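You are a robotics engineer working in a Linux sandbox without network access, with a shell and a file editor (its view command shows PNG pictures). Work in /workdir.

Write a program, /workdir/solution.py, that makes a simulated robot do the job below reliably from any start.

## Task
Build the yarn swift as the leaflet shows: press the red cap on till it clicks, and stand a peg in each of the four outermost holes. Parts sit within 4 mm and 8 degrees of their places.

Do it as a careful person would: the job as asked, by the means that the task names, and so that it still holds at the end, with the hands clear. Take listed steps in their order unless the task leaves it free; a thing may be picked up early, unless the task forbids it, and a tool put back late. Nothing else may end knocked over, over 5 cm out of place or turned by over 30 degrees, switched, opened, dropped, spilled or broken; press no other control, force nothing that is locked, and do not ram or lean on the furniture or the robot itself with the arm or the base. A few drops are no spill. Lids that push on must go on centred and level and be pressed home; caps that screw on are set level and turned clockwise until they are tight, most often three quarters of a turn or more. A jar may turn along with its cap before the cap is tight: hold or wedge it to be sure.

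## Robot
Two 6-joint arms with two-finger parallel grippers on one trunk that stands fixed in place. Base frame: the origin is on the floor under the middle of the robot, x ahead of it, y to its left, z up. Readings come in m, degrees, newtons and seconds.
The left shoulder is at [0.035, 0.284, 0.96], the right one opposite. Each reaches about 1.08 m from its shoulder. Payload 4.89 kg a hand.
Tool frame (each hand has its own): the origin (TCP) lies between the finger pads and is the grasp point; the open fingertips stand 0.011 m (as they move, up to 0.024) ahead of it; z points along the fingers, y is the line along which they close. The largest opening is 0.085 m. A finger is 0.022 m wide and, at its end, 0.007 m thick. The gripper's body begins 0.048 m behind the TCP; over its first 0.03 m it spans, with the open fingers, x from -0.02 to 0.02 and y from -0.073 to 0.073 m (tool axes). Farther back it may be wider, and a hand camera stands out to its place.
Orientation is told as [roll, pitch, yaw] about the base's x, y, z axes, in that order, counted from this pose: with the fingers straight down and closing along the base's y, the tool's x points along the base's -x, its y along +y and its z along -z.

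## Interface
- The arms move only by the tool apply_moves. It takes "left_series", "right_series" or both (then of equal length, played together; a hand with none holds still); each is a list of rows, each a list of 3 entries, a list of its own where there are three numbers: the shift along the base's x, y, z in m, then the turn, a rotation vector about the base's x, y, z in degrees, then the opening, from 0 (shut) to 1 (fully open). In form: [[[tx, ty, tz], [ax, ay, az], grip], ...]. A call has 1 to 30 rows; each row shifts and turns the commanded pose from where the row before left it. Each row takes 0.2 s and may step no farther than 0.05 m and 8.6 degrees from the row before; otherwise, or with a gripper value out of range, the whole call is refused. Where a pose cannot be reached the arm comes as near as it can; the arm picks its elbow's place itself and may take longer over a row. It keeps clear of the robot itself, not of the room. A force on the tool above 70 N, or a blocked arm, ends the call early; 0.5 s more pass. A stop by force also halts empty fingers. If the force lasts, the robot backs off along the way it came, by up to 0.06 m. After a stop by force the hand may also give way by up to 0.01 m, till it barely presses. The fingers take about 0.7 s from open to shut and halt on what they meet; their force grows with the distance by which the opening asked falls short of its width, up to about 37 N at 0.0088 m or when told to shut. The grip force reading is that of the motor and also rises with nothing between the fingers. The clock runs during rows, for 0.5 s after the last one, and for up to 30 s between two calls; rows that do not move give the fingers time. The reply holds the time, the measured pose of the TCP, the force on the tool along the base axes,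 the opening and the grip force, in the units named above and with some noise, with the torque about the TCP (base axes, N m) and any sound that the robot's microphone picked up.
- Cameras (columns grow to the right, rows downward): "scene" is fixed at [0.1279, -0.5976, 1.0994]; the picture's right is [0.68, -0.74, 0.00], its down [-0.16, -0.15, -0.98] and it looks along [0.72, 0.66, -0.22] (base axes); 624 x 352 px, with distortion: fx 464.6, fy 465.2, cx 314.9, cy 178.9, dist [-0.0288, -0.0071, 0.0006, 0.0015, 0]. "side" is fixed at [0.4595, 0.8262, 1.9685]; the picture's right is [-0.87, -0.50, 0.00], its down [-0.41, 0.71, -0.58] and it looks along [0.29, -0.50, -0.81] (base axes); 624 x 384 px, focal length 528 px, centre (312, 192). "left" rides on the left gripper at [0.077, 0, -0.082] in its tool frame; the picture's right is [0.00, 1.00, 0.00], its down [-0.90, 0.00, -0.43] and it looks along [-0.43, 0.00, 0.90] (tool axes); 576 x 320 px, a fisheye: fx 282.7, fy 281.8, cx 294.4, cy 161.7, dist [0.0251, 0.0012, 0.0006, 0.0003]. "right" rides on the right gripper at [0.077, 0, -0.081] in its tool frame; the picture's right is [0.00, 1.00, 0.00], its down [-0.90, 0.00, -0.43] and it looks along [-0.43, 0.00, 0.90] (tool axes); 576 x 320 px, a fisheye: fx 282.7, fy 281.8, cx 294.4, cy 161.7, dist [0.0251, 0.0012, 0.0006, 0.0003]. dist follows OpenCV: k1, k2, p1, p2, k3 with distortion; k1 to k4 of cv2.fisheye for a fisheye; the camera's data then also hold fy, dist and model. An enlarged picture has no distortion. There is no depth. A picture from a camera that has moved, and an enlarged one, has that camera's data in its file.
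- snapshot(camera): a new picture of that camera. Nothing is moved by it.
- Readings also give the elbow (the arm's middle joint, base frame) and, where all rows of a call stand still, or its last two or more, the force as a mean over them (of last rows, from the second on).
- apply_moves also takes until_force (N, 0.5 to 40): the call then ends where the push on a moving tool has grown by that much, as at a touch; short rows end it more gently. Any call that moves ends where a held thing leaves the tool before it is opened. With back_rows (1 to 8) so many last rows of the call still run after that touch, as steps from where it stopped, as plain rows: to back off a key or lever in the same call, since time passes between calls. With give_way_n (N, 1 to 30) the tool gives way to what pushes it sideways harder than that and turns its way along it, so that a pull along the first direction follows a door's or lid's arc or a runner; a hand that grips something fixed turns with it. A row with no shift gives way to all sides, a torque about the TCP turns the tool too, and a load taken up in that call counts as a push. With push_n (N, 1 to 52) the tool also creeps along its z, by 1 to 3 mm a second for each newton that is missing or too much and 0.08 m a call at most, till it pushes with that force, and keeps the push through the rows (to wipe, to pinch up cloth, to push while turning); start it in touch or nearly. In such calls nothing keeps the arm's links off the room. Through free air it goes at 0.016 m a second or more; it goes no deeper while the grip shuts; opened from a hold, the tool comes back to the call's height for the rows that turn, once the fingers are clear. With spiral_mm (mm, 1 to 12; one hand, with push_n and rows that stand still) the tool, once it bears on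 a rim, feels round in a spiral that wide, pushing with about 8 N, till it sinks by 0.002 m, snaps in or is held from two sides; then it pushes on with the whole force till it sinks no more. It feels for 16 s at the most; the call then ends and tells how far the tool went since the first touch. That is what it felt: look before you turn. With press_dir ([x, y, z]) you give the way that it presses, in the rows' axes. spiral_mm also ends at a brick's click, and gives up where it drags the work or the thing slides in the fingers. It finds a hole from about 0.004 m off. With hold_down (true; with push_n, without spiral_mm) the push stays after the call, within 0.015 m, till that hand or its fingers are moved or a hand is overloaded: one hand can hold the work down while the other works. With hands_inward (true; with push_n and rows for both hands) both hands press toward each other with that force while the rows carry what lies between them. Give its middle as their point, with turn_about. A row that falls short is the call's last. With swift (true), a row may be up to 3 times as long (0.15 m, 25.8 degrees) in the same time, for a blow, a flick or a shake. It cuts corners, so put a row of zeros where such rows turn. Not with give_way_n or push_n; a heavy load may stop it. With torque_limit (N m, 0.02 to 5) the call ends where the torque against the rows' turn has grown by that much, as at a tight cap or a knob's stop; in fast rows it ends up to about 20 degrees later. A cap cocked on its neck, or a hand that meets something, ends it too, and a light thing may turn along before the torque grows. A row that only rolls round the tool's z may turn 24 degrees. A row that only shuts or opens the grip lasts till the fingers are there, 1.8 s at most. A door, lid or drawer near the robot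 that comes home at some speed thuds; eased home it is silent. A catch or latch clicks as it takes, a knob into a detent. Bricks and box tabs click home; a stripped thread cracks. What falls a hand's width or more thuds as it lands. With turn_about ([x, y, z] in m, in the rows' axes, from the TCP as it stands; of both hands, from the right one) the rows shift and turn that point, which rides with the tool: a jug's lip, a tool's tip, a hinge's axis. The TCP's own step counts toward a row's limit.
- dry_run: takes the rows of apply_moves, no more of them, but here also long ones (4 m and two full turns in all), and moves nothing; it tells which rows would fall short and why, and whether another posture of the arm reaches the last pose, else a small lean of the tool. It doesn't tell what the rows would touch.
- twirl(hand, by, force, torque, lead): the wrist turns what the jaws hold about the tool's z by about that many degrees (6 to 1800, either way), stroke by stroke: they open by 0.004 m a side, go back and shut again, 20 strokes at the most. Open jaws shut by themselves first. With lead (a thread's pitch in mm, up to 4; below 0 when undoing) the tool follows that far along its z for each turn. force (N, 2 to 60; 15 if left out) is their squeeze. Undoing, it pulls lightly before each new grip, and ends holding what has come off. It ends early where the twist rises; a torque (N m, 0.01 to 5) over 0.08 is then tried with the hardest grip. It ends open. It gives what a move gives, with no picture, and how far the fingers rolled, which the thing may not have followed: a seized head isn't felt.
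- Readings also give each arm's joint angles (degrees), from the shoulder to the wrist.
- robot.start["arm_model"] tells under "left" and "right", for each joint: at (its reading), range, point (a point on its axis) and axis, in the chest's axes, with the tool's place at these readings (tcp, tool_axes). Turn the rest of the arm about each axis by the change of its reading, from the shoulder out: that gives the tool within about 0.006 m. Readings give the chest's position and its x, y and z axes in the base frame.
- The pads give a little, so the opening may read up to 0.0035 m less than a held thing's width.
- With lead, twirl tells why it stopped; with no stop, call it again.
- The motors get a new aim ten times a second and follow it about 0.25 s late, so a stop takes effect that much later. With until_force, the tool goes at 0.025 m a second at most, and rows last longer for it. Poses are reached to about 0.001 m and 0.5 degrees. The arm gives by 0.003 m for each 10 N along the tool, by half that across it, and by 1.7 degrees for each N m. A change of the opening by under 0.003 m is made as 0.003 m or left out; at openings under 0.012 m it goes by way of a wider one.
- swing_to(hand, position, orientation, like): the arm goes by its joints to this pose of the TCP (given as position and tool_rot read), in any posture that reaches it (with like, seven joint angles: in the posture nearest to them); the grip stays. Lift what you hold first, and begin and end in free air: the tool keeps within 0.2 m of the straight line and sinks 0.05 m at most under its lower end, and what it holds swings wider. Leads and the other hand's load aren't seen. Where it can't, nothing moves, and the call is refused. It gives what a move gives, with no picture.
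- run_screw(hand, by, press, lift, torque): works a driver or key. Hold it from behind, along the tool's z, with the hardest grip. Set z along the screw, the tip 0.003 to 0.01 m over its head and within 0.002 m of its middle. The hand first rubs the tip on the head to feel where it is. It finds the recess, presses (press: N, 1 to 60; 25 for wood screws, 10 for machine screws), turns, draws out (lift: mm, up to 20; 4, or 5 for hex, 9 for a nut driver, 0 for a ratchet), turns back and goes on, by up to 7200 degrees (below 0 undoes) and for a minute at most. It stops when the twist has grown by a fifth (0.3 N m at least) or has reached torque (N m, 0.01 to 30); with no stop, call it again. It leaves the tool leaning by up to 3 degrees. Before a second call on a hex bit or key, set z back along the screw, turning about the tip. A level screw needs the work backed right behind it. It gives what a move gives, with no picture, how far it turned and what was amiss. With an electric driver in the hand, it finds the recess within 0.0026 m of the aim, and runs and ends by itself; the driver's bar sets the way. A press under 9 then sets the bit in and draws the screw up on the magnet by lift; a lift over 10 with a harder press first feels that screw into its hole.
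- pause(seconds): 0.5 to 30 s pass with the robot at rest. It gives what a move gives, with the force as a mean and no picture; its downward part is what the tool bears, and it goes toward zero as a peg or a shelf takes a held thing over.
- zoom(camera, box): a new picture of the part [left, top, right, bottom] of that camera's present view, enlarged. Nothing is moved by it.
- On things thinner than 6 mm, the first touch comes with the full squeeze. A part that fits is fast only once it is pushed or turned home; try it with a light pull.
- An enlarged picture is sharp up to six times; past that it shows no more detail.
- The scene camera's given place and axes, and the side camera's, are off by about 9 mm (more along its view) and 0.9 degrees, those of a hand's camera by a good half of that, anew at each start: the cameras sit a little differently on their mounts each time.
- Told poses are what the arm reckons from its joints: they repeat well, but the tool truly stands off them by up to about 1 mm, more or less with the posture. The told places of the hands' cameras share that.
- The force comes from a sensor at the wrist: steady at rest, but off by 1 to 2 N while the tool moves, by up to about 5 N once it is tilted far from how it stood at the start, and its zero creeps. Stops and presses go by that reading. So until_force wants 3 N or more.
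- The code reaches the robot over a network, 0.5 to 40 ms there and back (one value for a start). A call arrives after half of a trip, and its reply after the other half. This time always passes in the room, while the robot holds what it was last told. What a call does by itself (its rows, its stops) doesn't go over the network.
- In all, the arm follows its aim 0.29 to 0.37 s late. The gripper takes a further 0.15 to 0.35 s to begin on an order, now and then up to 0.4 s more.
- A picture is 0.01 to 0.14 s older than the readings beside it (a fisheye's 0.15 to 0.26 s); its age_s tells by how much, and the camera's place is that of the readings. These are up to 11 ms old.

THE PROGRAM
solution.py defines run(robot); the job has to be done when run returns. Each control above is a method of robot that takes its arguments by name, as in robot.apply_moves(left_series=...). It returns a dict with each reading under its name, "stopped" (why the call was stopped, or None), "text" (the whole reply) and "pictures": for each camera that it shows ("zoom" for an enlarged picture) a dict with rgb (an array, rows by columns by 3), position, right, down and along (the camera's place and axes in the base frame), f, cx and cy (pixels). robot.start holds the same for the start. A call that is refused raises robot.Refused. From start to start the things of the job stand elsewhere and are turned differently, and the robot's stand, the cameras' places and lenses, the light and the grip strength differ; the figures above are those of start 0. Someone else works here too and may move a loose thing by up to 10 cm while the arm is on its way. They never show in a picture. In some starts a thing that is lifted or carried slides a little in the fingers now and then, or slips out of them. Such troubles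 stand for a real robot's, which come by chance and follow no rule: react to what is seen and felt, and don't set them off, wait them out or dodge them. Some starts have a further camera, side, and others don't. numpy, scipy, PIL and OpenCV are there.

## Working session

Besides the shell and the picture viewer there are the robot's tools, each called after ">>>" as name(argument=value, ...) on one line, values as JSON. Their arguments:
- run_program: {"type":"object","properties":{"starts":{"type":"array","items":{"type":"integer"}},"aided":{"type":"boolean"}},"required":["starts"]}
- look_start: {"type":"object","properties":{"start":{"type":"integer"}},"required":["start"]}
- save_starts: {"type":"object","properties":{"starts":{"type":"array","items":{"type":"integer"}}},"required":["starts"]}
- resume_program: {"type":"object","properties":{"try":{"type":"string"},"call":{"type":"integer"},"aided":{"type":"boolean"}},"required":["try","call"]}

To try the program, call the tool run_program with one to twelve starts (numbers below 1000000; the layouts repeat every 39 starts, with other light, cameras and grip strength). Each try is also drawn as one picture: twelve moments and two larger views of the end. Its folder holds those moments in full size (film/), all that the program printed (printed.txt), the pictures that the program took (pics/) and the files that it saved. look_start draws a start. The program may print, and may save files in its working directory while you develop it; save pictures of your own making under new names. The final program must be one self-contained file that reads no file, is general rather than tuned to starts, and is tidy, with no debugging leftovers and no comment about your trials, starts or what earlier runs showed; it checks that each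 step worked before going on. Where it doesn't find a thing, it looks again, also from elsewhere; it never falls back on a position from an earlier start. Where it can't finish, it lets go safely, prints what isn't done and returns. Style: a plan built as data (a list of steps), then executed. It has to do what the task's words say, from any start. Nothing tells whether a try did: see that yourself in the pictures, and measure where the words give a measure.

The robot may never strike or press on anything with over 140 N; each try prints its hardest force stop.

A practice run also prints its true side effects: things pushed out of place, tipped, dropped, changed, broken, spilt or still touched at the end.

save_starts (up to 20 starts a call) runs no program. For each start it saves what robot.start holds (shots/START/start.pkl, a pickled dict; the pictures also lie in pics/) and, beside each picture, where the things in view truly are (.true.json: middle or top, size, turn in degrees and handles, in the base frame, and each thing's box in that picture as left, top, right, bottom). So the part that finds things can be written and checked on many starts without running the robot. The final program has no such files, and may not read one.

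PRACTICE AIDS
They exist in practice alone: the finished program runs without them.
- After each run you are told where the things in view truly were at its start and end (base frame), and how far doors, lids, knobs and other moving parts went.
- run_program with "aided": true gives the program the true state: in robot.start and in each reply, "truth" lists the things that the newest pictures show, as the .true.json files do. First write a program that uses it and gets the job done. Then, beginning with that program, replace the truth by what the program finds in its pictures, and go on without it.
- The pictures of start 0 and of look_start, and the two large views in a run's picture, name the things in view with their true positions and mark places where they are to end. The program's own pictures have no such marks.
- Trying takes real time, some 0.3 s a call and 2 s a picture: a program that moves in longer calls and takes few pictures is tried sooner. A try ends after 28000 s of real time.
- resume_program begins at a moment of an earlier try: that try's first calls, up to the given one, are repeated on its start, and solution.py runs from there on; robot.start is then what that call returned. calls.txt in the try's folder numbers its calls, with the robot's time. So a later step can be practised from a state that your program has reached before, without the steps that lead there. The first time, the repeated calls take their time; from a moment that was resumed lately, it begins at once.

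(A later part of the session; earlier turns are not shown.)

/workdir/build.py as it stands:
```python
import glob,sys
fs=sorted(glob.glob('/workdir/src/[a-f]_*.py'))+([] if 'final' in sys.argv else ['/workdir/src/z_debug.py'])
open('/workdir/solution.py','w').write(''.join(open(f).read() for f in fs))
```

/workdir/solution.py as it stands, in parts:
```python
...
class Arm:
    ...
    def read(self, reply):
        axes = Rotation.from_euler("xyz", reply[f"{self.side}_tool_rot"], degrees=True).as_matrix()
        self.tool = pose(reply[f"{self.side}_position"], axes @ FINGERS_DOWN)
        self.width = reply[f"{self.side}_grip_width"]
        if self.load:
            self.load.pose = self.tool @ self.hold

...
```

>>> run_program(starts=[168,169,170,171,172,173,174,175,195,196,197,198], aided=false)

```text
start 168: the program ran to its end; ended at 712 s after 324 calls; force stops 0; side effects: none; picture: runs/028_start168/film.png
truly, at the start (base frame, m): cross foot middle [0.825, 0.185, 0.763], turned 0.0 degrees; swift hub middle [0.887, -0.425, 0.764], turned -51.0 degrees; brass collar middle [0.912, -0.318, 0.757], turned -81.0 degrees; swift arm middle [0.85, 0.263, 0.768], turned 0.0 degrees; swift arm middle [0.85, 0.327, 0.768], turned 0.0 degrees; yarn peg middle [0.825, -0.28, 0.803], turned -90.0 degrees; yarn peg middle [0.825, -0.33, 0.803], turned -90.0 degrees; yarn peg middle [0.825, -0.38, 0.803], turned -90.0 degrees; yarn peg middle [0.825, -0.43, 0.803], turned -90.0 degrees; spindle cap middle [0.75, -0.206, 0.76], turned 34.0 degrees; spindle foot middle [0.835, -0.055, 0.802], turned -45.0 degrees; yarn swift project board middle [0.84, -0.055, 0.753], turned -90.0 degrees
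truly, at the end (base frame, m): cross foot middle [0.835, -0.055, 0.763], turned 45.0 degrees; swift hub middle [0.836, -0.054, 0.792], turned -22.0 degrees; brass collar middle [0.836, -0.055, 0.833], turned -65.0 degrees; swift arm middle [0.835, -0.055, 0.816], turned -45.0 degrees; swift arm middle [0.835, -0.055, 0.816], turned 44.0 degrees; yarn peg middle [0.943, 0.049, 0.861], turned -57.0 degrees; yarn peg middle [0.942, -0.161, 0.861], turned -57.0 degrees; yarn peg middle [0.729, 0.05, 0.861], turned -46.0 degrees; yarn peg middle [0.727, -0.159, 0.861], turned -62.0 degrees; spindle cap middle [0.836, -0.055, 0.853], turned 94.0 degrees
slide the hub on: the hub is not where it was
The yarn swift is built.

start 169: the program ran to its end; ended at 619 s after 283 calls; force stops 0; side effects: none; picture: runs/028_start169/film.png
truly, at the start (base frame, m): cross foot middle [0.802, 0.161, 0.762], turned -9.0 degrees; swift hub middle [0.965, -0.346, 0.764], turned -4.0 degrees; brass collar middle [0.867, -0.432, 0.757], turned -159.0 degrees; swift arm middle [0.9, 0.313, 0.768], turned 0.0 degrees; swift arm middle [0.9, 0.377, 0.768], turned 0.0 degrees; yarn peg middle [0.875, -0.23, 0.803], turned -90.0 degrees; yarn peg middle [0.875, -0.28, 0.803], turned -90.0 degrees; yarn peg middle [0.875, -0.33, 0.803], turned -90.0 degrees; yarn peg middle [0.875, -0.38, 0.803], turned -90.0 degrees; spindle cap middle [0.811, -0.16, 0.76], turned -80.0 degrees
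truly, at the end (base frame, m): cross foot middle [0.884, -0.005, 0.763], turned 45.0 degrees; swift hub middle [0.884, -0.005, 0.792], turned -18.0 degrees; brass collar middle [0.884, -0.004, 0.833], turned -175.0 degrees; swift arm middle [0.884, -0.005, 0.816], turned -45.0 degrees; swift arm middle [0.884, -0.005, 0.816], turned 45.0 degrees; yarn peg middle [0.99, 0.1, 0.861], turned -78.0 degrees; yarn peg middle [0.99, -0.111, 0.861], turned -63.0 degrees; yarn peg middle [0.777, 0.101, 0.861], turned -48.0 degrees; yarn peg middle [0.777, -0.111, 0.861], turned -75.0 degrees; spindle cap middle [0.884, -0.005, 0.853], turned -51.0 degrees
The yarn swift is built.

start 170: the program ran to its end; ended at 670 s after 290 calls; force stops 0; side effects: none; picture: runs/028_start170/film.png
truly, at the start (base frame, m): cross foot middle [0.876, 0.276, 0.763], turned 12.0 degrees; swift hub middle [0.832, -0.389, 0.764], turned 129.0 degrees; brass collar middle [0.874, -0.286, 0.757], turned 165.0 degrees; swift arm middle [0.85, 0.363, 0.768], turned 0.0 degrees; swift arm middle [0.85, 0.427, 0.768], turned 0.0 degrees; yarn peg middle [0.825, -0.18, 0.803], turned -90.0 degrees; yarn peg middle [0.825, -0.23, 0.803], turned -90.0 degrees; yarn peg middle [0.825, -0.28, 0.803], turned -90.0 degrees; yarn peg middle [0.825, -0.33, 0.803], turned -90.0 degrees; spindle cap middle [0.708, -0.096, 0.76], turned -107.0 degrees; spindle foot middle [0.835, 0.045, 0.802], turned -45.0 degrees; yarn swift project board middle [0.84, 0.045, 0.753], turned -90.0 degrees
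truly, at the end (base frame, m): cross foot middle [0.835, 0.046, 0.763], turned 45.0 degrees; swift hub middle [0.835, 0.047, 0.792], turned -156.0 degrees; brass collar middle [0.834, 0.047, 0.833], turned -150.0 degrees; swift arm middle [0.835, 0.047, 0.816], turned -44.0 degrees; swift arm middle [0.835, 0.047, 0.816], turned 45.0 degrees; yarn peg middle [0.941, 0.152, 0.861], turned -79.0 degrees; yarn peg middle [0.728, -0.058, 0.861], turned -76.0 degrees; yarn peg middle [0.727, 0.152, 0.861], turned -72.0 degrees; yarn peg middle [0.942, -0.058, 0.861], turned -87.0 degrees; spindle cap middle [0.835, 0.046, 0.853], turned 177.0 degrees
The yarn swift is built.

start 171: the program ran to its end; ended at 606 s after 269 calls; force stops 0; side effects: none; picture: runs/028_start171/film.png
truly, at the start (base frame, m): cross foot middle [0.762, 0.24, 0.763], turned 169.0 degrees; swift hub middle [0.638, -0.253, 0.761], turned 142.0 degrees; brass collar middle [0.714, -0.119, 0.757], turned -42.0 degrees; swift arm middle [0.85, 0.363, 0.768], turned 0.0 degrees; swift arm middle [0.85, 0.427, 0.768], turned 0.0 degrees; yarn peg middle [0.825, -0.18, 0.803], turned -90.0 degrees; yarn peg middle [0.825, -0.23, 0.803], turned -90.0 degrees; yarn peg middle [0.825, -0.28, 0.803], turned -90.0 degrees; yarn peg middle [0.825, -0.33, 0.803], turned -90.0 degrees; spindle cap middle [0.797, -0.107, 0.76], turned 89.0 degrees; spindle foot middle [0.835, 0.045, 0.802], turned -45.0 degrees
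truly, at the end (base frame, m): cross foot middle [0.836, 0.045, 0.763], turned -135.0 degrees; swift hub middle [0.835, 0.046, 0.792], turned 144.0 degrees; brass collar middle [0.835, 0.045, 0.833], turned -12.0 degrees; swift arm middle [0.835, 0.045, 0.816], turned -45.0 degrees; swift arm middle [0.835, 0.045, 0.816], turned 45.0 degrees; yarn peg middle [0.94, 0.152, 0.861], turned -72.0 degrees; yarn peg middle [0.73, -0.062, 0.861], turned -75.0 degrees; yarn peg middle [0.729, 0.151, 0.861], turned -72.0 degrees; yarn peg middle [0.941, -0.061, 0.861], turned -87.0 degrees; spindle cap middle [0.835, 0.045, 0.853], turned 104.0 degrees
The yarn swift is built.

start 172: the program ran to its end; ended at 616 s after 279 calls; force stops 0; side effects: none; picture: runs/028_start172/film.png
truly, at the start (base frame, m): cross foot middle [0.929, 0.245, 0.763], turned 178.0 degrees; swift hub middle [0.747, -0.101, 0.764], turned -49.0 degrees; brass collar middle [0.724, -0.026, 0.757], turned -51.0 degrees; swift arm middle [0.9, 0.413, 0.768], turned 0.0 degrees; swift arm middle [0.9, 0.477, 0.768], turned 0.0 degrees; yarn peg middle [0.875, -0.13, 0.803], turned -90.0 degrees; yarn peg middle [0.875, -0.18, 0.803], turned -90.0 degrees; yarn peg middle [0.875, -0.23, 0.803], turned -90.0 degrees; yarn peg middle [0.875, -0.28, 0.803], turned -90.0 degrees; spindle cap middle [0.937, -0.086, 0.76], turned -31.0 degrees; spindle foot middle [0.885, 0.095, 0.802], turned -45.0 degrees
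truly, at the end (base frame, m): cross foot middle [0.885, 0.095, 0.763], turned -135.0 degrees; swift hub middle [0.885, 0.095, 0.792], turned -33.0 degrees; brass collar middle [0.885, 0.095, 0.833], turned -67.0 degrees; swift arm middle [0.885, 0.096, 0.816], turned -45.0 degrees; swift arm middle [0.885, 0.095, 0.816], turned 45.0 degrees; yarn peg middle [0.991, 0.201, 0.861], turned -56.0 degrees; yarn peg middle [0.778, -0.01, 0.861], turned -73.0 degrees; yarn peg middle [0.78, 0.203, 0.861], turned -72.0 degrees; yarn peg middle [0.99, -0.011, 0.861], turned -73.0 degrees; spindle cap middle [0.885, 0.095, 0.853], turned -27.0 degrees
The yarn swift is built.

start 173: the program ran to its end; ended at 628 s after 271 calls; force stops 0; side effects: none; picture: runs/028_start173/film.png
truly, at the start (base frame, m): cross foot middle [0.66, -0.003, 0.763], turned -100.0 degrees; swift hub middle [0.662, -0.295, 0.764], turned -112.0 degrees; brass collar middle [0.927, -0.232, 0.757], turned 33.0 degrees; swift arm middle [0.85, 0.363, 0.768], turned 0.0 degrees; swift arm middle [0.85, 0.427, 0.768], turned 0.0 degrees; yarn peg middle [0.825, -0.18, 0.803], turned -90.0 degrees; yarn peg middle [0.825, -0.23, 0.803], turned -90.0 degrees; yarn peg middle [0.825, -0.28, 0.803], turned -90.0 degrees; yarn peg middle [0.825, -0.33, 0.803], turned -90.0 degrees; spindle cap middle [0.778, -0.347, 0.76], turned 69.0 degrees
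truly, at the end (base frame, m): cross foot middle [0.835, 0.046, 0.763], turned 45.0 degrees; swift hub middle [0.835, 0.045, 0.792], turned -97.0 degrees; brass collar middle [0.835, 0.046, 0.833], turned 32.0 degrees; swift arm middle [0.835, 0.046, 0.816], turned -45.0 degrees; swift arm middle [0.835, 0.045, 0.816], turned 45.0 degrees; yarn peg middle [0.941, 0.152, 0.861], turned -73.0 degrees; yarn peg middle [0.729, -0.061, 0.861], turned -74.0 degrees; yarn peg middle [0.73, 0.152, 0.861], turned -73.0 degrees; yarn peg middle [0.94, -0.061, 0.861], turned -88.0 degrees; spindle cap middle [0.835, 0.045, 0.853], turned 85.0 degrees
The yarn swift is built.

start 174: the program ran to its end; ended at 701 s after 320 calls; force stops 0; side effects: none; picture: runs/028_start174/film.png
truly, at the start (base frame, m): cross foot middle [0.841, 0.28, 0.763], turned -164.0 degrees; swift hub middle [0.778, -0.059, 0.764], turned -55.0 degrees; brass collar middle [0.945, -0.163, 0.757], turned -88.0 degrees; swift arm middle [0.9, 0.413, 0.768], turned 0.0 degrees; swift arm middle [0.9, 0.477, 0.768], turned 0.0 degrees; yarn peg middle [0.875, -0.13, 0.803], turned -90.0 degrees; yarn peg middle [0.875, -0.18, 0.803], turned -90.0 degrees; yarn peg middle [0.875, -0.23, 0.803], turned -90.0 degrees; yarn peg middle [0.875, -0.28, 0.803], turned -90.0 degrees; spindle cap middle [0.762, -0.23, 0.76], turned -34.0 degrees
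truly, at the end (base frame, m): cross foot middle [0.886, 0.095, 0.763], turned -135.0 degrees; swift hub middle [0.886, 0.095, 0.792], turned -40.0 degrees; brass collar middle [0.886, 0.095, 0.833], turned -43.0 degrees; swift arm middle [0.886, 0.095, 0.816], turned -45.0 degrees; swift arm middle [0.886, 0.095, 0.816], turned 45.0 degrees; yarn peg middle [0.991, 0.202, 0.861], turned -56.0 degrees; yarn peg middle [0.781, -0.012, 0.861], turned -73.0 degrees; yarn peg middle [0.781, 0.201, 0.861], turned -72.0 degrees; yarn peg middle [0.992, -0.012, 0.861], turned -64.0 degrees; spindle cap middle [0.886, 0.095, 0.853], turned -3.0 degrees
lay the first arm on, notch up: the lower arm left the fingers
The yarn swift is built.

start 175: the program ran to its end; ended at 921 s after 424 calls; force stops 0; side effects: none; picture: runs/028_start175/film.png
truly, at the start (base frame, m): cross foot middle [0.875, 0.235, 0.763], turned 0.0 degrees; swift hub middle [0.941, -0.253, 0.764], turned 41.0 degrees; brass collar middle [0.726, -0.168, 0.757], turned 119.0 degrees; swift arm middle [0.9, 0.313, 0.768], turned 0.0 degrees; swift arm middle [0.9, 0.377, 0.768], turned 0.0 degrees; yarn peg middle [0.875, -0.23, 0.803], turned -90.0 degrees; yarn peg middle [0.875, -0.28, 0.803], turned -90.0 degrees; yarn peg middle [0.875, -0.33, 0.803], turned -90.0 degrees; yarn peg middle [0.875, -0.38, 0.803], turned -90.0 degrees; spindle cap middle [0.674, -0.374, 0.753], turned 98.0 degrees; spindle foot middle [0.885, -0.005, 0.802], turned -45.0 degrees; yarn swift project board middle [0.89, -0.005, 0.753], turned -90.0 degrees
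truly, at the end (base frame, m): cross foot middle [0.886, -0.005, 0.763], turned 45.0 degrees; swift hub middle [0.886, -0.004, 0.792], turned 72.0 degrees; brass collar middle [0.886, -0.005, 0.833], turned 105.0 degrees; swift arm middle [0.886, -0.004, 0.816], turned -45.0 degrees; swift arm middle [0.886, -0.005, 0.816], turned -135.0 degrees; yarn peg middle [0.992, 0.102, 0.861], turned -73.0 degrees; yarn peg middle [0.993, -0.11, 0.861], turned -62.0 degrees; yarn peg middle [0.779, 0.101, 0.861], turned -48.0 degrees; yarn peg middle [0.781, -0.112, 0.861], turned -75.0 degrees; spindle cap middle [0.886, -0.005, 0.853], turned -108.0 degrees
slot the cross foot into the spindle foot: the cross foot left the fingers
slot the second arm into it: the upper arm left the fingers
slot the second arm into it: the upper arm is not where it was
The yarn swift is built.

start 195: the program ran to its end; ended at 631 s after 274 calls; force stops 0; side effects: none; picture: runs/028_start195/film.png
truly, at the start (base frame, m): cross foot middle [0.875, 0.335, 0.763], turned 0.0 degrees; swift hub middle [0.932, -0.288, 0.764], turned 162.0 degrees; brass collar middle [0.711, -0.158, 0.757], turned -136.0 degrees; swift arm middle [0.9, 0.413, 0.768], turned 0.0 degrees; swift arm middle [0.9, 0.477, 0.768], turned 0.0 degrees; yarn peg middle [0.875, -0.13, 0.803], turned -90.0 degrees; yarn peg middle [0.875, -0.18, 0.803], turned -90.0 degrees; yarn peg middle [0.875, -0.23, 0.803], turned -90.0 degrees; yarn peg middle [0.875, -0.28, 0.803], turned -90.0 degrees; spindle cap middle [0.909, -0.067, 0.76], turned 50.0 degrees
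truly, at the end (base frame, m): cross foot middle [0.884, 0.095, 0.763], turned 45.0 degrees; swift hub middle [0.885, 0.095, 0.792], turned 102.0 degrees; brass collar middle [0.885, 0.095, 0.833], turned -150.0 degrees; swift arm middle [0.885, 0.095, 0.816], turned -45.0 degrees; swift arm middle [0.885, 0.095, 0.816], turned 45.0 degrees; yarn peg middle [0.991, 0.202, 0.861], turned -57.0 degrees; yarn peg middle [0.779, -0.011, 0.861], turned -73.0 degrees; yarn peg middle [0.779, 0.201, 0.861], turned -73.0 degrees; yarn peg middle [0.991, -0.011, 0.861], turned -73.0 degrees; spindle cap middle [0.885, 0.095, 0.853], turned 36.0 degrees
The yarn swift is built.

start 196: the program ran to its end; ended at 637 s after 280 calls; force stops 0; side effects: none; picture: runs/028_start196/film.png
truly, at the start (base frame, m): cross foot middle [0.772, 0.224, 0.763], turned 166.0 degrees; swift hub middle [0.635, -0.164, 0.761], turned -131.0 degrees; brass collar middle [0.765, -0.166, 0.757], turned -74.0 degrees; swift arm middle [0.85, 0.363, 0.768], turned 0.0 degrees; swift arm middle [0.85, 0.427, 0.768], turned 0.0 degrees; yarn peg middle [0.825, -0.18, 0.803], turned -90.0 degrees; yarn peg middle [0.825, -0.23, 0.803], turned -90.0 degrees; yarn peg middle [0.825, -0.28, 0.803], turned -90.0 degrees; yarn peg middle [0.825, -0.33, 0.803], turned -90.0 degrees; spindle cap middle [0.874, -0.342, 0.76], turned -138.0 degrees; spindle foot middle [0.835, 0.045, 0.802], turned -45.0 degrees; yarn swift project board middle [0.84, 0.045, 0.753], turned -90.0 degrees
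truly, at the end (base frame, m): cross foot middle [0.834, 0.045, 0.763], turned -135.0 degrees; swift hub middle [0.833, 0.045, 0.792], turned -132.0 degrees; brass collar middle [0.833, 0.045, 0.833], turned -90.0 degrees; swift arm middle [0.834, 0.045, 0.816], turned -45.0 degrees; swift arm middle [0.834, 0.045, 0.816], turned 45.0 degrees; yarn peg middle [0.939, 0.151, 0.861], turned -72.0 degrees; yarn peg middle [0.728, -0.062, 0.861], turned -75.0 degrees; yarn peg middle [0.728, 0.151, 0.861], turned -71.0 degrees; yarn peg middle [0.94, -0.061, 0.861], turned -87.0 degrees; spindle cap middle [0.833, 0.045, 0.853], turned -94.0 degrees
The yarn swift is built.

start 197: the program ran to its end; ended at 666 s after 288 calls; force stops 0; side effects: none; picture: runs/028_start197/film.png
truly, at the start (base frame, m): cross foot middle [0.83, 0.298, 0.763], turned 27.0 degrees; swift hub middle [0.66, -0.005, 0.764], turned 170.0 degrees; brass collar middle [0.917, -0.103, 0.757], turned -5.0 degrees; swift arm middle [0.85, 0.413, 0.768], turned 0.0 degrees; swift arm middle [0.85, 0.477, 0.768], turned 0.0 degrees; yarn peg middle [0.825, -0.13, 0.803], turned -90.0 degrees; yarn peg middle [0.825, -0.18, 0.803], turned -90.0 degrees; yarn peg middle [0.825, -0.23, 0.803], turned -90.0 degrees; yarn peg middle [0.825, -0.28, 0.803], turned -90.0 degrees; spindle cap middle [0.784, -0.405, 0.753], turned 137.0 degrees; spindle foot middle [0.835, 0.095, 0.802], turned -45.0 degrees; yarn swift project board middle [0.84, 0.095, 0.753], turned -90.0 degrees
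truly, at the end (base frame, m): cross foot middle [0.835, 0.094, 0.763], turned 45.0 degrees; swift hub middle [0.835, 0.094, 0.792], turned -175.0 degrees; brass collar middle [0.835, 0.094, 0.833], turned 56.0 degrees; swift arm middle [0.835, 0.094, 0.816], turned -45.0 degrees; swift arm middle [0.835, 0.095, 0.816], turned 45.0 degrees; yarn peg middle [0.941, 0.2, 0.861], turned -58.0 degrees; yarn peg middle [0.94, -0.013, 0.861], turned -73.0 degrees; yarn peg middle [0.728, -0.011, 0.861], turned -75.0 degrees; yarn peg middle [0.729, 0.201, 0.861], turned -74.0 degrees; spindle cap middle [0.835, 0.094, 0.853], turned 71.0 degrees
slot the cross foot into the spindle foot: the cross foot has moved
The yarn swift is built.

start 198: the program ran to its end; ended at 628 s after 274 calls; force stops 0; side effects: none; picture: runs/028_start198/film.png
truly, at the start (base frame, m): cross foot middle [0.905, 0.28, 0.763], turned -170.0 degrees; swift hub middle [0.874, -0.392, 0.764], turned -169.0 degrees; brass collar middle [0.938, -0.196, 0.757], turned 176.0 degrees; swift arm middle [0.9, 0.363, 0.768], turned 0.0 degrees; swift arm middle [0.9, 0.427, 0.768], turned 0.0 degrees; yarn peg middle [0.875, -0.18, 0.803], turned -90.0 degrees; yarn peg middle [0.875, -0.23, 0.803], turned -90.0 degrees; yarn peg middle [0.875, -0.28, 0.803], turned -90.0 degrees; yarn peg middle [0.875, -0.33, 0.803], turned -90.0 degrees; spindle cap middle [0.739, -0.376, 0.76], turned -108.0 degrees
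truly, at the end (base frame, m): cross foot middle [0.884, 0.045, 0.763], turned -135.0 degrees; swift hub middle [0.885, 0.045, 0.792], turned 161.0 degrees; brass collar middle [0.885, 0.044, 0.833], turned -139.0 degrees; swift arm middle [0.884, 0.045, 0.816], turned -45.0 degrees; swift arm middle [0.885, 0.045, 0.816], turned 45.0 degrees; yarn peg middle [0.99, 0.151, 0.861], turned -73.0 degrees; yarn peg middle [0.779, -0.062, 0.861], turned -75.0 degrees; yarn peg middle [0.778, 0.151, 0.861], turned -73.0 degrees; yarn peg middle [0.991, -0.061, 0.861], turned -87.0 degrees; spindle cap middle [0.885, 0.045, 0.853], turned -77.0 degrees
The yarn swift is built.
```

```bash
cd /workdir && rm -rf src_v28 && cp -r src src_v28 && python3 build.py final && wc solution.py && sed -n 1,135p solution.py; grep -n "open(\|pickle\|DEV\|debug\|truth\|start [0-9]\|trial" solution.py; python3 -c "
import ast,re
s=open('solution.py').read(); t=ast.parse(s)
names=[n.name for n in ast.walk(t) if isinstance(n,(ast.FunctionDef,ast.ClassDef))]+[x.id for n in t.body if isinstance(n,ast.Assign) for tg in n.targets for x in ast.walk(tg) if isinstance(x,ast.Name)]+[a.asname or a.name for n in t.body if isinstance(n,(ast.Import,ast.ImportFrom)) for a in n.names]
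print('unused:',[n for n in names if len(re.findall(r'\b'+n+r'\b',s))<2])"
```

```text
 1757 10629 88056 solution.py
"""Builds the yarn swift: stacks the parts on the spindle, clicks the cap on, stands the pegs.

Every part is found by its colour, measured by fitting its edges in enlarged hand-camera
pictures, measured again in the fingers, and checked once it is in its place.
Lengths are in metres, angles in degrees, poses are 4 x 4 matrices in the base frame.
"""
import re
from collections import Counter
from contextlib import contextmanager, suppress
from copy import copy
from dataclasses import dataclass, field
from functools import lru_cache
from itertools import product
from typing import Callable

import cv2
import numpy as np
from scipy import ndimage
from scipy.spatial.transform import Rotation

MM = 0.001
UP = np.array([0.0, 0.0, 1.0])
FINGERS_DOWN = np.diag([-1.0, 1.0, -1.0])


# ---------------------------------------------------------------- poses

def pose(position=(0, 0, 0), axes=np.eye(3)):
    result = np.eye(4)
    result[:3, :3], result[:3, 3] = axes, position
    return result


def turn(vector):
    return Rotation.from_rotvec(vector, degrees=True).as_matrix()


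def turn_between(start, end):
    return Rotation.from_matrix(end[:3, :3] @ start[:3, :3].T).as_rotvec(degrees=True)


def inverse(frame):
    return pose(-frame[:3, :3].T @ frame[:3, 3], frame[:3, :3].T)


def carry(frame, points):
    return np.asarray(points) @ frame[:3, :3].T + frame[:3, 3]


def raised(frames, height):
    return pose(UP * height) @ frames


def nudged(frame, change, axes=np.eye(3)):
    """The frame shifted (mm) and turned about its origin (degrees) along the given axes."""
    return pose(frame[:3, 3] + axes @ change[:3] * MM, turn(axes @ change[3:]) @ frame[:3, :3])


def change_between(start, end, axes):
    return np.r_[(end - start)[:3, 3] @ axes / MM, turn_between(start, end) @ axes]


def between(start, end, share):
    return pose(start[:3, 3] + share * (end - start)[:3, 3], turn(share * turn_between(start, end)) @ start[:3, :3])


def level(position, yaw=0.0):
    return pose(position, turn(UP * yaw))


def levelled(frame):
    return level(frame[:3, 3], heading(frame[:3, 0]))


def tool_axes(yaw, lean):
    """Fingers leaning towards the yaw; a positive lean lowers the hand camera."""
    return turn(UP * yaw) @ turn([0, -lean, 0]) @ FINGERS_DOWN


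def unit(vectors):
    vectors = np.asarray(vectors, float)
    return vectors / np.maximum(np.linalg.norm(vectors, axis=-1, keepdims=True), 1e-12)


def dot(first, second):
    return np.sum(first * second, -1)


def heading(vector):
    return np.degrees(np.arctan2(vector[1], vector[0]))


def tilt(frame):
    return np.degrees(np.arccos(np.clip(frame[2, 2], -1, 1)))


def wrapped(angle, period=360.0):
    return (angle + period / 2) % period - period / 2


def apart(first, second):
    return np.linalg.norm(first[:3, 3] - second[:3, 3])


def line(start, end, spacing):
    """Evenly spread points between two points, the ends left out."""
    start, end = np.asarray(start, float), np.asarray(end, float)
    count = max(1, int(np.linalg.norm(end - start) / spacing))
    return start + ((np.arange(count) + 0.5) / count)[:, None] * (end - start)


# ---------------------------------------------------------------- shapes

def edge_rows(points, tangents, first, second):
    """Edge samples: point, tangent and the normals of the two faces that meet there."""
    return np.stack(np.broadcast_arrays(points, unit(tangents), unit(first), unit(second)), 1)


def spokes(count):
    angles = np.arange(count) * 2 * np.pi / count
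    return np.stack([np.cos(angles), np.sin(angles), np.zeros(count)], 1)


def hole_rim(centre, radius, normal):
    out = spokes(28)
    return edge_rows(centre + radius * out, np.cross(UP, out), normal, normal)


def prism_edges(corners, bottom, top, spacing):
    corners = np.array([[x, y, 0.0] for x, y in corners])
    sides = np.roll(corners, -1, 0) - corners
    normals = np.cross(sides, UP)
    rows = []
    for corner, side, normal, before in zip(corners, sides, normals, np.roll(normals, 1, 0)):
        along = line(corner, corner + side, spacing)
unused: ['run']
```

View /workdir/runs/028_start175/film.png

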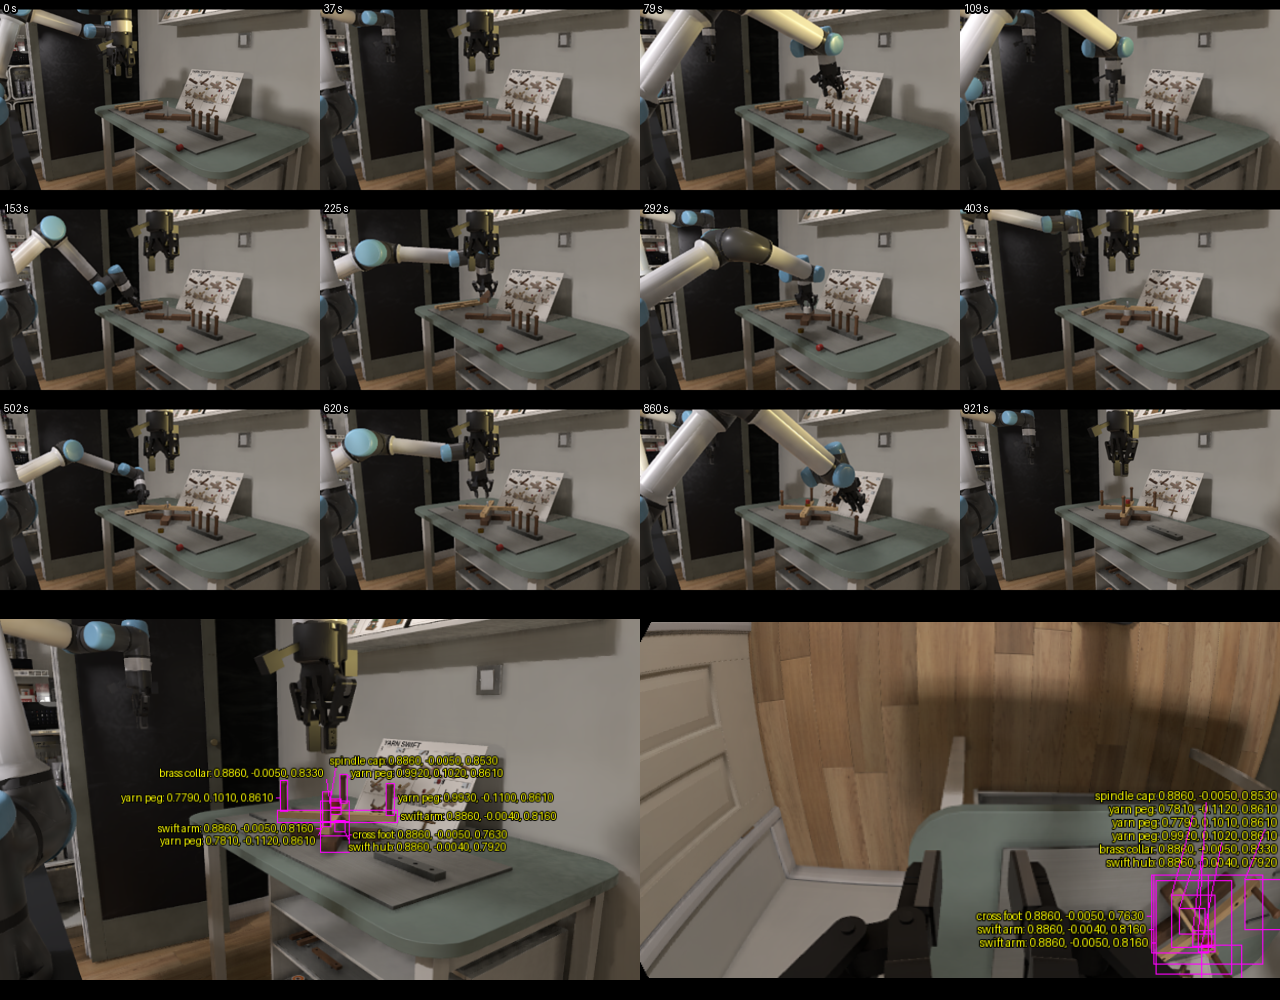

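>>> run_program(starts=[20,21,22,23,24,25,26,27,28,29], aided=false)

```text
start 20: the program ran to its end; ended at 611 s after 279 calls; force stops 0; side effects: none; picture: runs/029_start20/film.png
truly, at the start (base frame, m): cross foot middle [0.721, 0.191, 0.762], turned 2.0 degrees; swift hub middle [0.909, -0.366, 0.764], turned 88.0 degrees; brass collar middle [0.875, -0.262, 0.757], turned -46.0 degrees; swift arm middle [0.85, 0.313, 0.768], turned 0.0 degrees; swift arm middle [0.85, 0.377, 0.768], turned 0.0 degrees; yarn peg middle [0.825, -0.23, 0.803], turned -90.0 degrees; yarn peg middle [0.825, -0.28, 0.803], turned -90.0 degrees; yarn peg middle [0.825, -0.33, 0.803], turned -90.0 degrees; yarn peg middle [0.825, -0.38, 0.803], turned -90.0 degrees; spindle cap middle [0.629, -0.215, 0.753], turned -96.0 degrees
truly, at the end (base frame, m): cross foot middle [0.835, -0.005, 0.763], turned 45.0 degrees; swift hub middle [0.834, -0.005, 0.792], turned 88.0 degrees; brass collar middle [0.835, -0.005, 0.833], turned 0.0 degrees; swift arm middle [0.835, -0.005, 0.816], turned -45.0 degrees; swift arm middle [0.835, -0.005, 0.816], turned 45.0 degrees; yarn peg middle [0.94, 0.102, 0.861], turned -60.0 degrees; yarn peg middle [0.94, -0.111, 0.861], turned -63.0 degrees; yarn peg middle [0.729, 0.102, 0.861], turned -47.0 degrees; yarn peg middle [0.73, -0.111, 0.861], turned -62.0 degrees; spindle cap middle [0.834, -0.005, 0.853], turned -117.0 degrees
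The yarn swift is built.

start 21: the program ran to its end; ended at 783 s after 374 calls; force stops 0; side effects: none; picture: runs/029_start21/film.png
truly, at the start (base frame, m): cross foot middle [0.954, 0.272, 0.763], turned 179.0 degrees; swift hub middle [0.69, -0.186, 0.762], turned 11.0 degrees; brass collar middle [0.692, -0.248, 0.754], turned 74.0 degrees; swift arm middle [0.9, 0.413, 0.768], turned 0.0 degrees; swift arm middle [0.9, 0.477, 0.768], turned 0.0 degrees; yarn peg middle [0.875, -0.13, 0.803], turned -90.0 degrees; yarn peg middle [0.875, -0.18, 0.803], turned -90.0 degrees; yarn peg middle [0.875, -0.23, 0.803], turned -90.0 degrees; yarn peg middle [0.875, -0.28, 0.803], turned -90.0 degrees; spindle cap middle [0.757, -0.085, 0.76], turned 166.0 degrees
truly, at the end (base frame, m): cross foot middle [0.885, 0.096, 0.763], turned -135.0 degrees; swift hub middle [0.885, 0.096, 0.792], turned 61.0 degrees; brass collar middle [0.885, 0.097, 0.833], turned 29.0 degrees; swift arm middle [0.885, 0.096, 0.816], turned -45.0 degrees; swift arm middle [0.885, 0.096, 0.816], turned 45.0 degrees; yarn peg middle [0.99, 0.203, 0.861], turned -56.0 degrees; yarn peg middle [0.78, -0.01, 0.861], turned -72.0 degrees; yarn peg middle [0.778, 0.202, 0.861], turned -72.0 degrees; yarn peg middle [0.991, -0.01, 0.861], turned -74.0 degrees; spindle cap middle [0.885, 0.096, 0.853], turned 178.0 degrees
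slide the hub on: the hub left the fingers
lay the first arm on, notch up: the lower arm left the fingers
set the cap on: the cap is not where it was
The yarn swift is built.

start 22: the program ran to its end; ended at 672 s after 289 calls; force stops 0; side effects: none; picture: runs/029_start22/film.png
truly, at the start (base frame, m): cross foot middle [0.842, 0.235, 0.763], turned -163.0 degrees; swift hub middle [0.882, -0.349, 0.764], turned 33.0 degrees; brass collar middle [0.869, -0.147, 0.757], turned 147.0 degrees; swift arm middle [0.85, 0.363, 0.768], turned 0.0 degrees; swift arm middle [0.85, 0.427, 0.768], turned 0.0 degrees; yarn peg middle [0.825, -0.18, 0.803], turned -90.0 degrees; yarn peg middle [0.825, -0.23, 0.803], turned -90.0 degrees; yarn peg middle [0.825, -0.28, 0.803], turned -90.0 degrees; yarn peg middle [0.825, -0.33, 0.803], turned -90.0 degrees; spindle cap middle [0.639, -0.31, 0.756], turned 12.0 degrees; spindle foot middle [0.835, 0.045, 0.802], turned -45.0 degrees; yarn swift project board middle [0.84, 0.045, 0.753], turned -90.0 degrees
truly, at the end (base frame, m): cross foot middle [0.835, 0.045, 0.763], turned -135.0 degrees; swift hub middle [0.835, 0.045, 0.792], turned 63.0 degrees; brass collar middle [0.836, 0.045, 0.833], turned 179.0 degrees; swift arm middle [0.835, 0.044, 0.816], turned -46.0 degrees; swift arm middle [0.836, 0.045, 0.816], turned 44.0 degrees; yarn peg middle [0.942, 0.149, 0.861], turned -74.0 degrees; yarn peg middle [0.728, -0.06, 0.861], turned -75.0 degrees; yarn peg middle [0.731, 0.152, 0.861], turned -73.0 degrees; yarn peg middle [0.94, -0.064, 0.861], turned -89.0 degrees; spindle cap middle [0.835, 0.045, 0.853], turned 2.0 degrees
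The yarn swift is built.

start 23: the program ran to its end; ended at 586 s after 279 calls; force stops 0; side effects: none; picture: runs/029_start23/film.png
truly, at the start (base frame, m): cross foot middle [0.774, 0.206, 0.762], turned -169.0 degrees; swift hub middle [0.911, -0.458, 0.761], turned 161.0 degrees; brass collar middle [0.978, -0.362, 0.757], turned -21.0 degrees; swift arm middle [0.9, 0.313, 0.768], turned 0.0 degrees; swift arm middle [0.9, 0.377, 0.768], turned 0.0 degrees; yarn peg middle [0.875, -0.23, 0.803], turned -90.0 degrees; yarn peg middle [0.875, -0.28, 0.803], turned -90.0 degrees; yarn peg middle [0.875, -0.33, 0.803], turned -90.0 degrees; yarn peg middle [0.875, -0.38, 0.803], turned -90.0 degrees; spindle cap middle [0.748, -0.167, 0.76], turned 46.0 degrees
truly, at the end (base frame, m): cross foot middle [0.885, -0.005, 0.763], turned -135.0 degrees; swift hub middle [0.886, -0.005, 0.792], turned -125.0 degrees; brass collar middle [0.885, -0.005, 0.833], turned -6.0 degrees; swift arm middle [0.885, -0.005, 0.816], turned -45.0 degrees; swift arm middle [0.885, -0.006, 0.816], turned 45.0 degrees; yarn peg middle [0.99, 0.101, 0.861], turned -74.0 degrees; yarn peg middle [0.992, -0.112, 0.861], turned -62.0 degrees; yarn peg middle [0.779, 0.1, 0.861], turned -48.0 degrees; yarn peg middle [0.78, -0.113, 0.861], turned -74.0 degrees; spindle cap middle [0.885, -0.005, 0.853], turned 32.0 degrees
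The yarn swift is built.

start 24: the program ran to its end; ended at 583 s after 276 calls; force stops 0; side effects: none; picture: runs/029_start24/film.png
truly, at the start (base frame, m): cross foot middle [0.822, 0.162, 0.763], turned -7.0 degrees; swift hub middle [0.686, -0.203, 0.764], turned -176.0 degrees; brass collar middle [0.767, -0.218, 0.757], turned 167.0 degrees; swift arm middle [0.85, 0.313, 0.768], turned 0.0 degrees; swift arm middle [0.85, 0.377, 0.768], turned 0.0 degrees; yarn peg middle [0.825, -0.23, 0.803], turned -90.0 degrees; yarn peg middle [0.825, -0.28, 0.803], turned -90.0 degrees; yarn peg middle [0.825, -0.33, 0.803], turned -90.0 degrees; yarn peg middle [0.825, -0.38, 0.803], turned -90.0 degrees; spindle cap middle [0.908, -0.258, 0.76], turned -1.0 degrees; spindle foot middle [0.835, -0.005, 0.802], turned -45.0 degrees; yarn swift project board middle [0.84, -0.005, 0.753], turned -90.0 degrees
truly, at the end (base frame, m): cross foot middle [0.835, -0.005, 0.763], turned 45.0 degrees; swift hub middle [0.836, -0.005, 0.792], turned -161.0 degrees; brass collar middle [0.836, -0.005, 0.833], turned -163.0 degrees; swift arm middle [0.836, -0.004, 0.816], turned -45.0 degrees; swift arm middle [0.836, -0.004, 0.816], turned 45.0 degrees; yarn peg middle [0.942, 0.102, 0.861], turned -60.0 degrees; yarn peg middle [0.942, -0.11, 0.861], turned -63.0 degrees; yarn peg middle [0.73, 0.102, 0.861], turned -47.0 degrees; yarn peg middle [0.73, -0.111, 0.861], turned -75.0 degrees; spindle cap middle [0.835, -0.005, 0.853], turned 59.0 degrees
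The yarn swift is built.

start 25: the program ran to its end; ended at 580 s after 274 calls; force stops 0; side effects: none; picture: runs/029_start25/film.png
truly, at the start (base frame, m): cross foot middle [0.825, 0.335, 0.763], turned 0.0 degrees; swift hub middle [0.758, -0.16, 0.764], turned -132.0 degrees; brass collar middle [0.933, -0.159, 0.757], turned -35.0 degrees; swift arm middle [0.85, 0.413, 0.768], turned 0.0 degrees; swift arm middle [0.85, 0.477, 0.768], turned 0.0 degrees; yarn peg middle [0.825, -0.13, 0.803], turned -90.0 degrees; yarn peg middle [0.825, -0.18, 0.803], turned -90.0 degrees; yarn peg middle [0.825, -0.23, 0.803], turned -90.0 degrees; yarn peg middle [0.825, -0.28, 0.803], turned -90.0 degrees; spindle cap middle [0.785, -0.051, 0.76], turned 113.0 degrees; spindle foot middle [0.835, 0.095, 0.802], turned -45.0 degrees; yarn swift project board middle [0.84, 0.095, 0.753], turned -90.0 degrees
truly, at the end (base frame, m): cross foot middle [0.834, 0.095, 0.763], turned 45.0 degrees; swift hub middle [0.835, 0.095, 0.792], turned -118.0 degrees; brass collar middle [0.834, 0.095, 0.833], turned -50.0 degrees; swift arm middle [0.834, 0.095, 0.816], turned -45.0 degrees; swift arm middle [0.834, 0.095, 0.816], turned 46.0 degrees; yarn peg middle [0.938, 0.204, 0.861], turned -33.0 degrees; yarn peg middle [0.94, -0.011, 0.861], turned -78.0 degrees; yarn peg middle [0.73, -0.012, 0.861], turned -74.0 degrees; yarn peg middle [0.729, 0.202, 0.861], turned -73.0 degrees; spindle cap middle [0.834, 0.095, 0.853], turned 121.0 degrees
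The yarn swift is built.

start 26: the program ran to its end; ended at 726 s after 319 calls; force stops 0; side effects: none; picture: runs/029_start26/film.png
truly, at the start (base frame, m): cross foot middle [0.856, 0.27, 0.763], turned -14.0 degrees; swift hub middle [0.699, -0.178, 0.764], turned 136.0 degrees; brass collar middle [0.747, -0.31, 0.757], turned -52.0 degrees; swift arm middle [0.85, 0.363, 0.768], turned 0.0 degrees; swift arm middle [0.85, 0.427, 0.768], turned 0.0 degrees; yarn peg middle [0.825, -0.18, 0.803], turned -90.0 degrees; yarn peg middle [0.825, -0.23, 0.803], turned -90.0 degrees; yarn peg middle [0.825, -0.28, 0.803], turned -90.0 degrees; yarn peg middle [0.825, -0.33, 0.803], turned -90.0 degrees; spindle cap middle [0.718, -0.375, 0.76], turned 171.0 degrees
truly, at the end (base frame, m): cross foot middle [0.836, 0.046, 0.763], turned 45.0 degrees; swift hub middle [0.836, 0.047, 0.792], turned 149.0 degrees; brass collar middle [0.835, 0.047, 0.833], turned -3.0 degrees; swift arm middle [0.836, 0.047, 0.816], turned -45.0 degrees; swift arm middle [0.836, 0.047, 0.816], turned 44.0 degrees; yarn peg middle [0.945, 0.151, 0.861], turned -82.0 degrees; yarn peg middle [0.727, -0.056, 0.861], turned -76.0 degrees; yarn peg middle [0.729, 0.153, 0.861], turned -72.0 degrees; yarn peg middle [0.942, -0.059, 0.861], turned -88.0 degrees; spindle cap middle [0.836, 0.047, 0.853], turned -177.0 degrees
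slot the second arm into it: the upper arm left the fingers
The yarn swift is built.

start 27: the program ran to its end; ended at 583 s after 267 calls; force stops 0; side effects: none; picture: runs/029_start27/film.png
truly, at the start (base frame, m): cross foot middle [0.871, 0.306, 0.763], turned 153.0 degrees; swift hub middle [0.659, -0.167, 0.764], turned -135.0 degrees; brass collar middle [0.713, -0.062, 0.757], turned -104.0 degrees; swift arm middle [0.85, 0.413, 0.768], turned 0.0 degrees; swift arm middle [0.85, 0.477, 0.768], turned 0.0 degrees; yarn peg middle [0.825, -0.13, 0.803], turned -90.0 degrees; yarn peg middle [0.825, -0.18, 0.803], turned -90.0 degrees; yarn peg middle [0.825, -0.23, 0.803], turned -90.0 degrees; yarn peg middle [0.825, -0.28, 0.803], turned -90.0 degrees; spindle cap middle [0.95, -0.14, 0.76], turned 155.0 degrees
truly, at the end (base frame, m): cross foot middle [0.835, 0.095, 0.763], turned -135.0 degrees; swift hub middle [0.835, 0.095, 0.792], turned -120.0 degrees; brass collar middle [0.835, 0.095, 0.833], turned -60.0 degrees; swift arm middle [0.835, 0.095, 0.816], turned -45.0 degrees; swift arm middle [0.835, 0.095, 0.816], turned 45.0 degrees; yarn peg middle [0.94, 0.201, 0.861], turned -58.0 degrees; yarn peg middle [0.941, -0.012, 0.861], turned -72.0 degrees; yarn peg middle [0.728, -0.011, 0.861], turned -75.0 degrees; yarn peg middle [0.729, 0.201, 0.861], turned -72.0 degrees; spindle cap middle [0.835, 0.095, 0.853], turned 140.0 degrees
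The yarn swift is built.

start 28: the program ran to its end; ended at 603 s after 268 calls; force stops 0; side effects: none; picture: runs/029_start28/film.png
truly, at the start (base frame, m): cross foot middle [0.775, 0.239, 0.763], turned -4.0 degrees; swift hub middle [0.915, -0.329, 0.764], turned -112.0 degrees; brass collar middle [0.665, -0.301, 0.757], turned -21.0 degrees; swift arm middle [0.85, 0.363, 0.768], turned 0.0 degrees; swift arm middle [0.85, 0.427, 0.768], turned 0.0 degrees; yarn peg middle [0.825, -0.18, 0.803], turned -90.0 degrees; yarn peg middle [0.825, -0.23, 0.803], turned -90.0 degrees; yarn peg middle [0.825, -0.28, 0.803], turned -90.0 degrees; yarn peg middle [0.825, -0.33, 0.803], turned -90.0 degrees; spindle cap middle [0.786, -0.348, 0.76], turned -179.0 degrees; spindle foot middle [0.835, 0.045, 0.802], turned -45.0 degrees
truly, at the end (base frame, m): cross foot middle [0.834, 0.046, 0.763], turned 45.0 degrees; swift hub middle [0.834, 0.046, 0.792], turned -111.0 degrees; brass collar middle [0.834, 0.046, 0.833], turned -6.0 degrees; swift arm middle [0.834, 0.046, 0.816], turned -44.0 degrees; swift arm middle [0.834, 0.046, 0.816], turned 45.0 degrees; yarn peg middle [0.941, 0.152, 0.861], turned -70.0 degrees; yarn peg middle [0.728, -0.06, 0.861], turned -76.0 degrees; yarn peg middle [0.725, 0.15, 0.861], turned -72.0 degrees; yarn peg middle [0.942, -0.058, 0.861], turned -86.0 degrees; spindle cap middle [0.834, 0.046, 0.853], turned -159.0 degrees
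The yarn swift is built.

start 29: the program ran to its end; ended at 590 s after 271 calls; force stops 0; side effects: none; picture: runs/029_start29/film.png
truly, at the start (base frame, m): cross foot middle [0.825, 0.285, 0.763], turned 0.0 degrees; swift hub middle [0.705, -0.25, 0.764], turned 12.0 degrees; brass collar middle [0.651, -0.325, 0.757], turned -16.0 degrees; swift arm middle [0.85, 0.363, 0.768], turned 0.0 degrees; swift arm middle [0.85, 0.427, 0.768], turned 0.0 degrees; yarn peg middle [0.825, -0.18, 0.803], turned -90.0 degrees; yarn peg middle [0.825, -0.23, 0.803], turned -90.0 degrees; yarn peg middle [0.825, -0.28, 0.803], turned -90.0 degrees; yarn peg middle [0.825, -0.33, 0.803], turned -90.0 degrees; spindle cap middle [0.661, -0.378, 0.76], turned 96.0 degrees; spindle foot middle [0.835, 0.045, 0.802], turned -45.0 degrees; yarn swift project board middle [0.84, 0.045, 0.753], turned -90.0 degrees
truly, at the end (base frame, m): cross foot middle [0.835, 0.046, 0.763], turned 45.0 degrees; swift hub middle [0.835, 0.046, 0.792], turned 42.0 degrees; brass collar middle [0.835, 0.046, 0.833], turned 44.0 degrees; swift arm middle [0.834, 0.046, 0.816], turned -45.0 degrees; swift arm middle [0.834, 0.046, 0.816], turned 45.0 degrees; yarn peg middle [0.94, 0.152, 0.861], turned -72.0 degrees; yarn peg middle [0.728, -0.061, 0.861], turned -75.0 degrees; yarn peg middle [0.729, 0.153, 0.861], turned -73.0 degrees; yarn peg middle [0.939, -0.061, 0.861], turned -88.0 degrees; spindle cap middle [0.834, 0.046, 0.853], turned 96.0 degrees
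The yarn swift is built.
```

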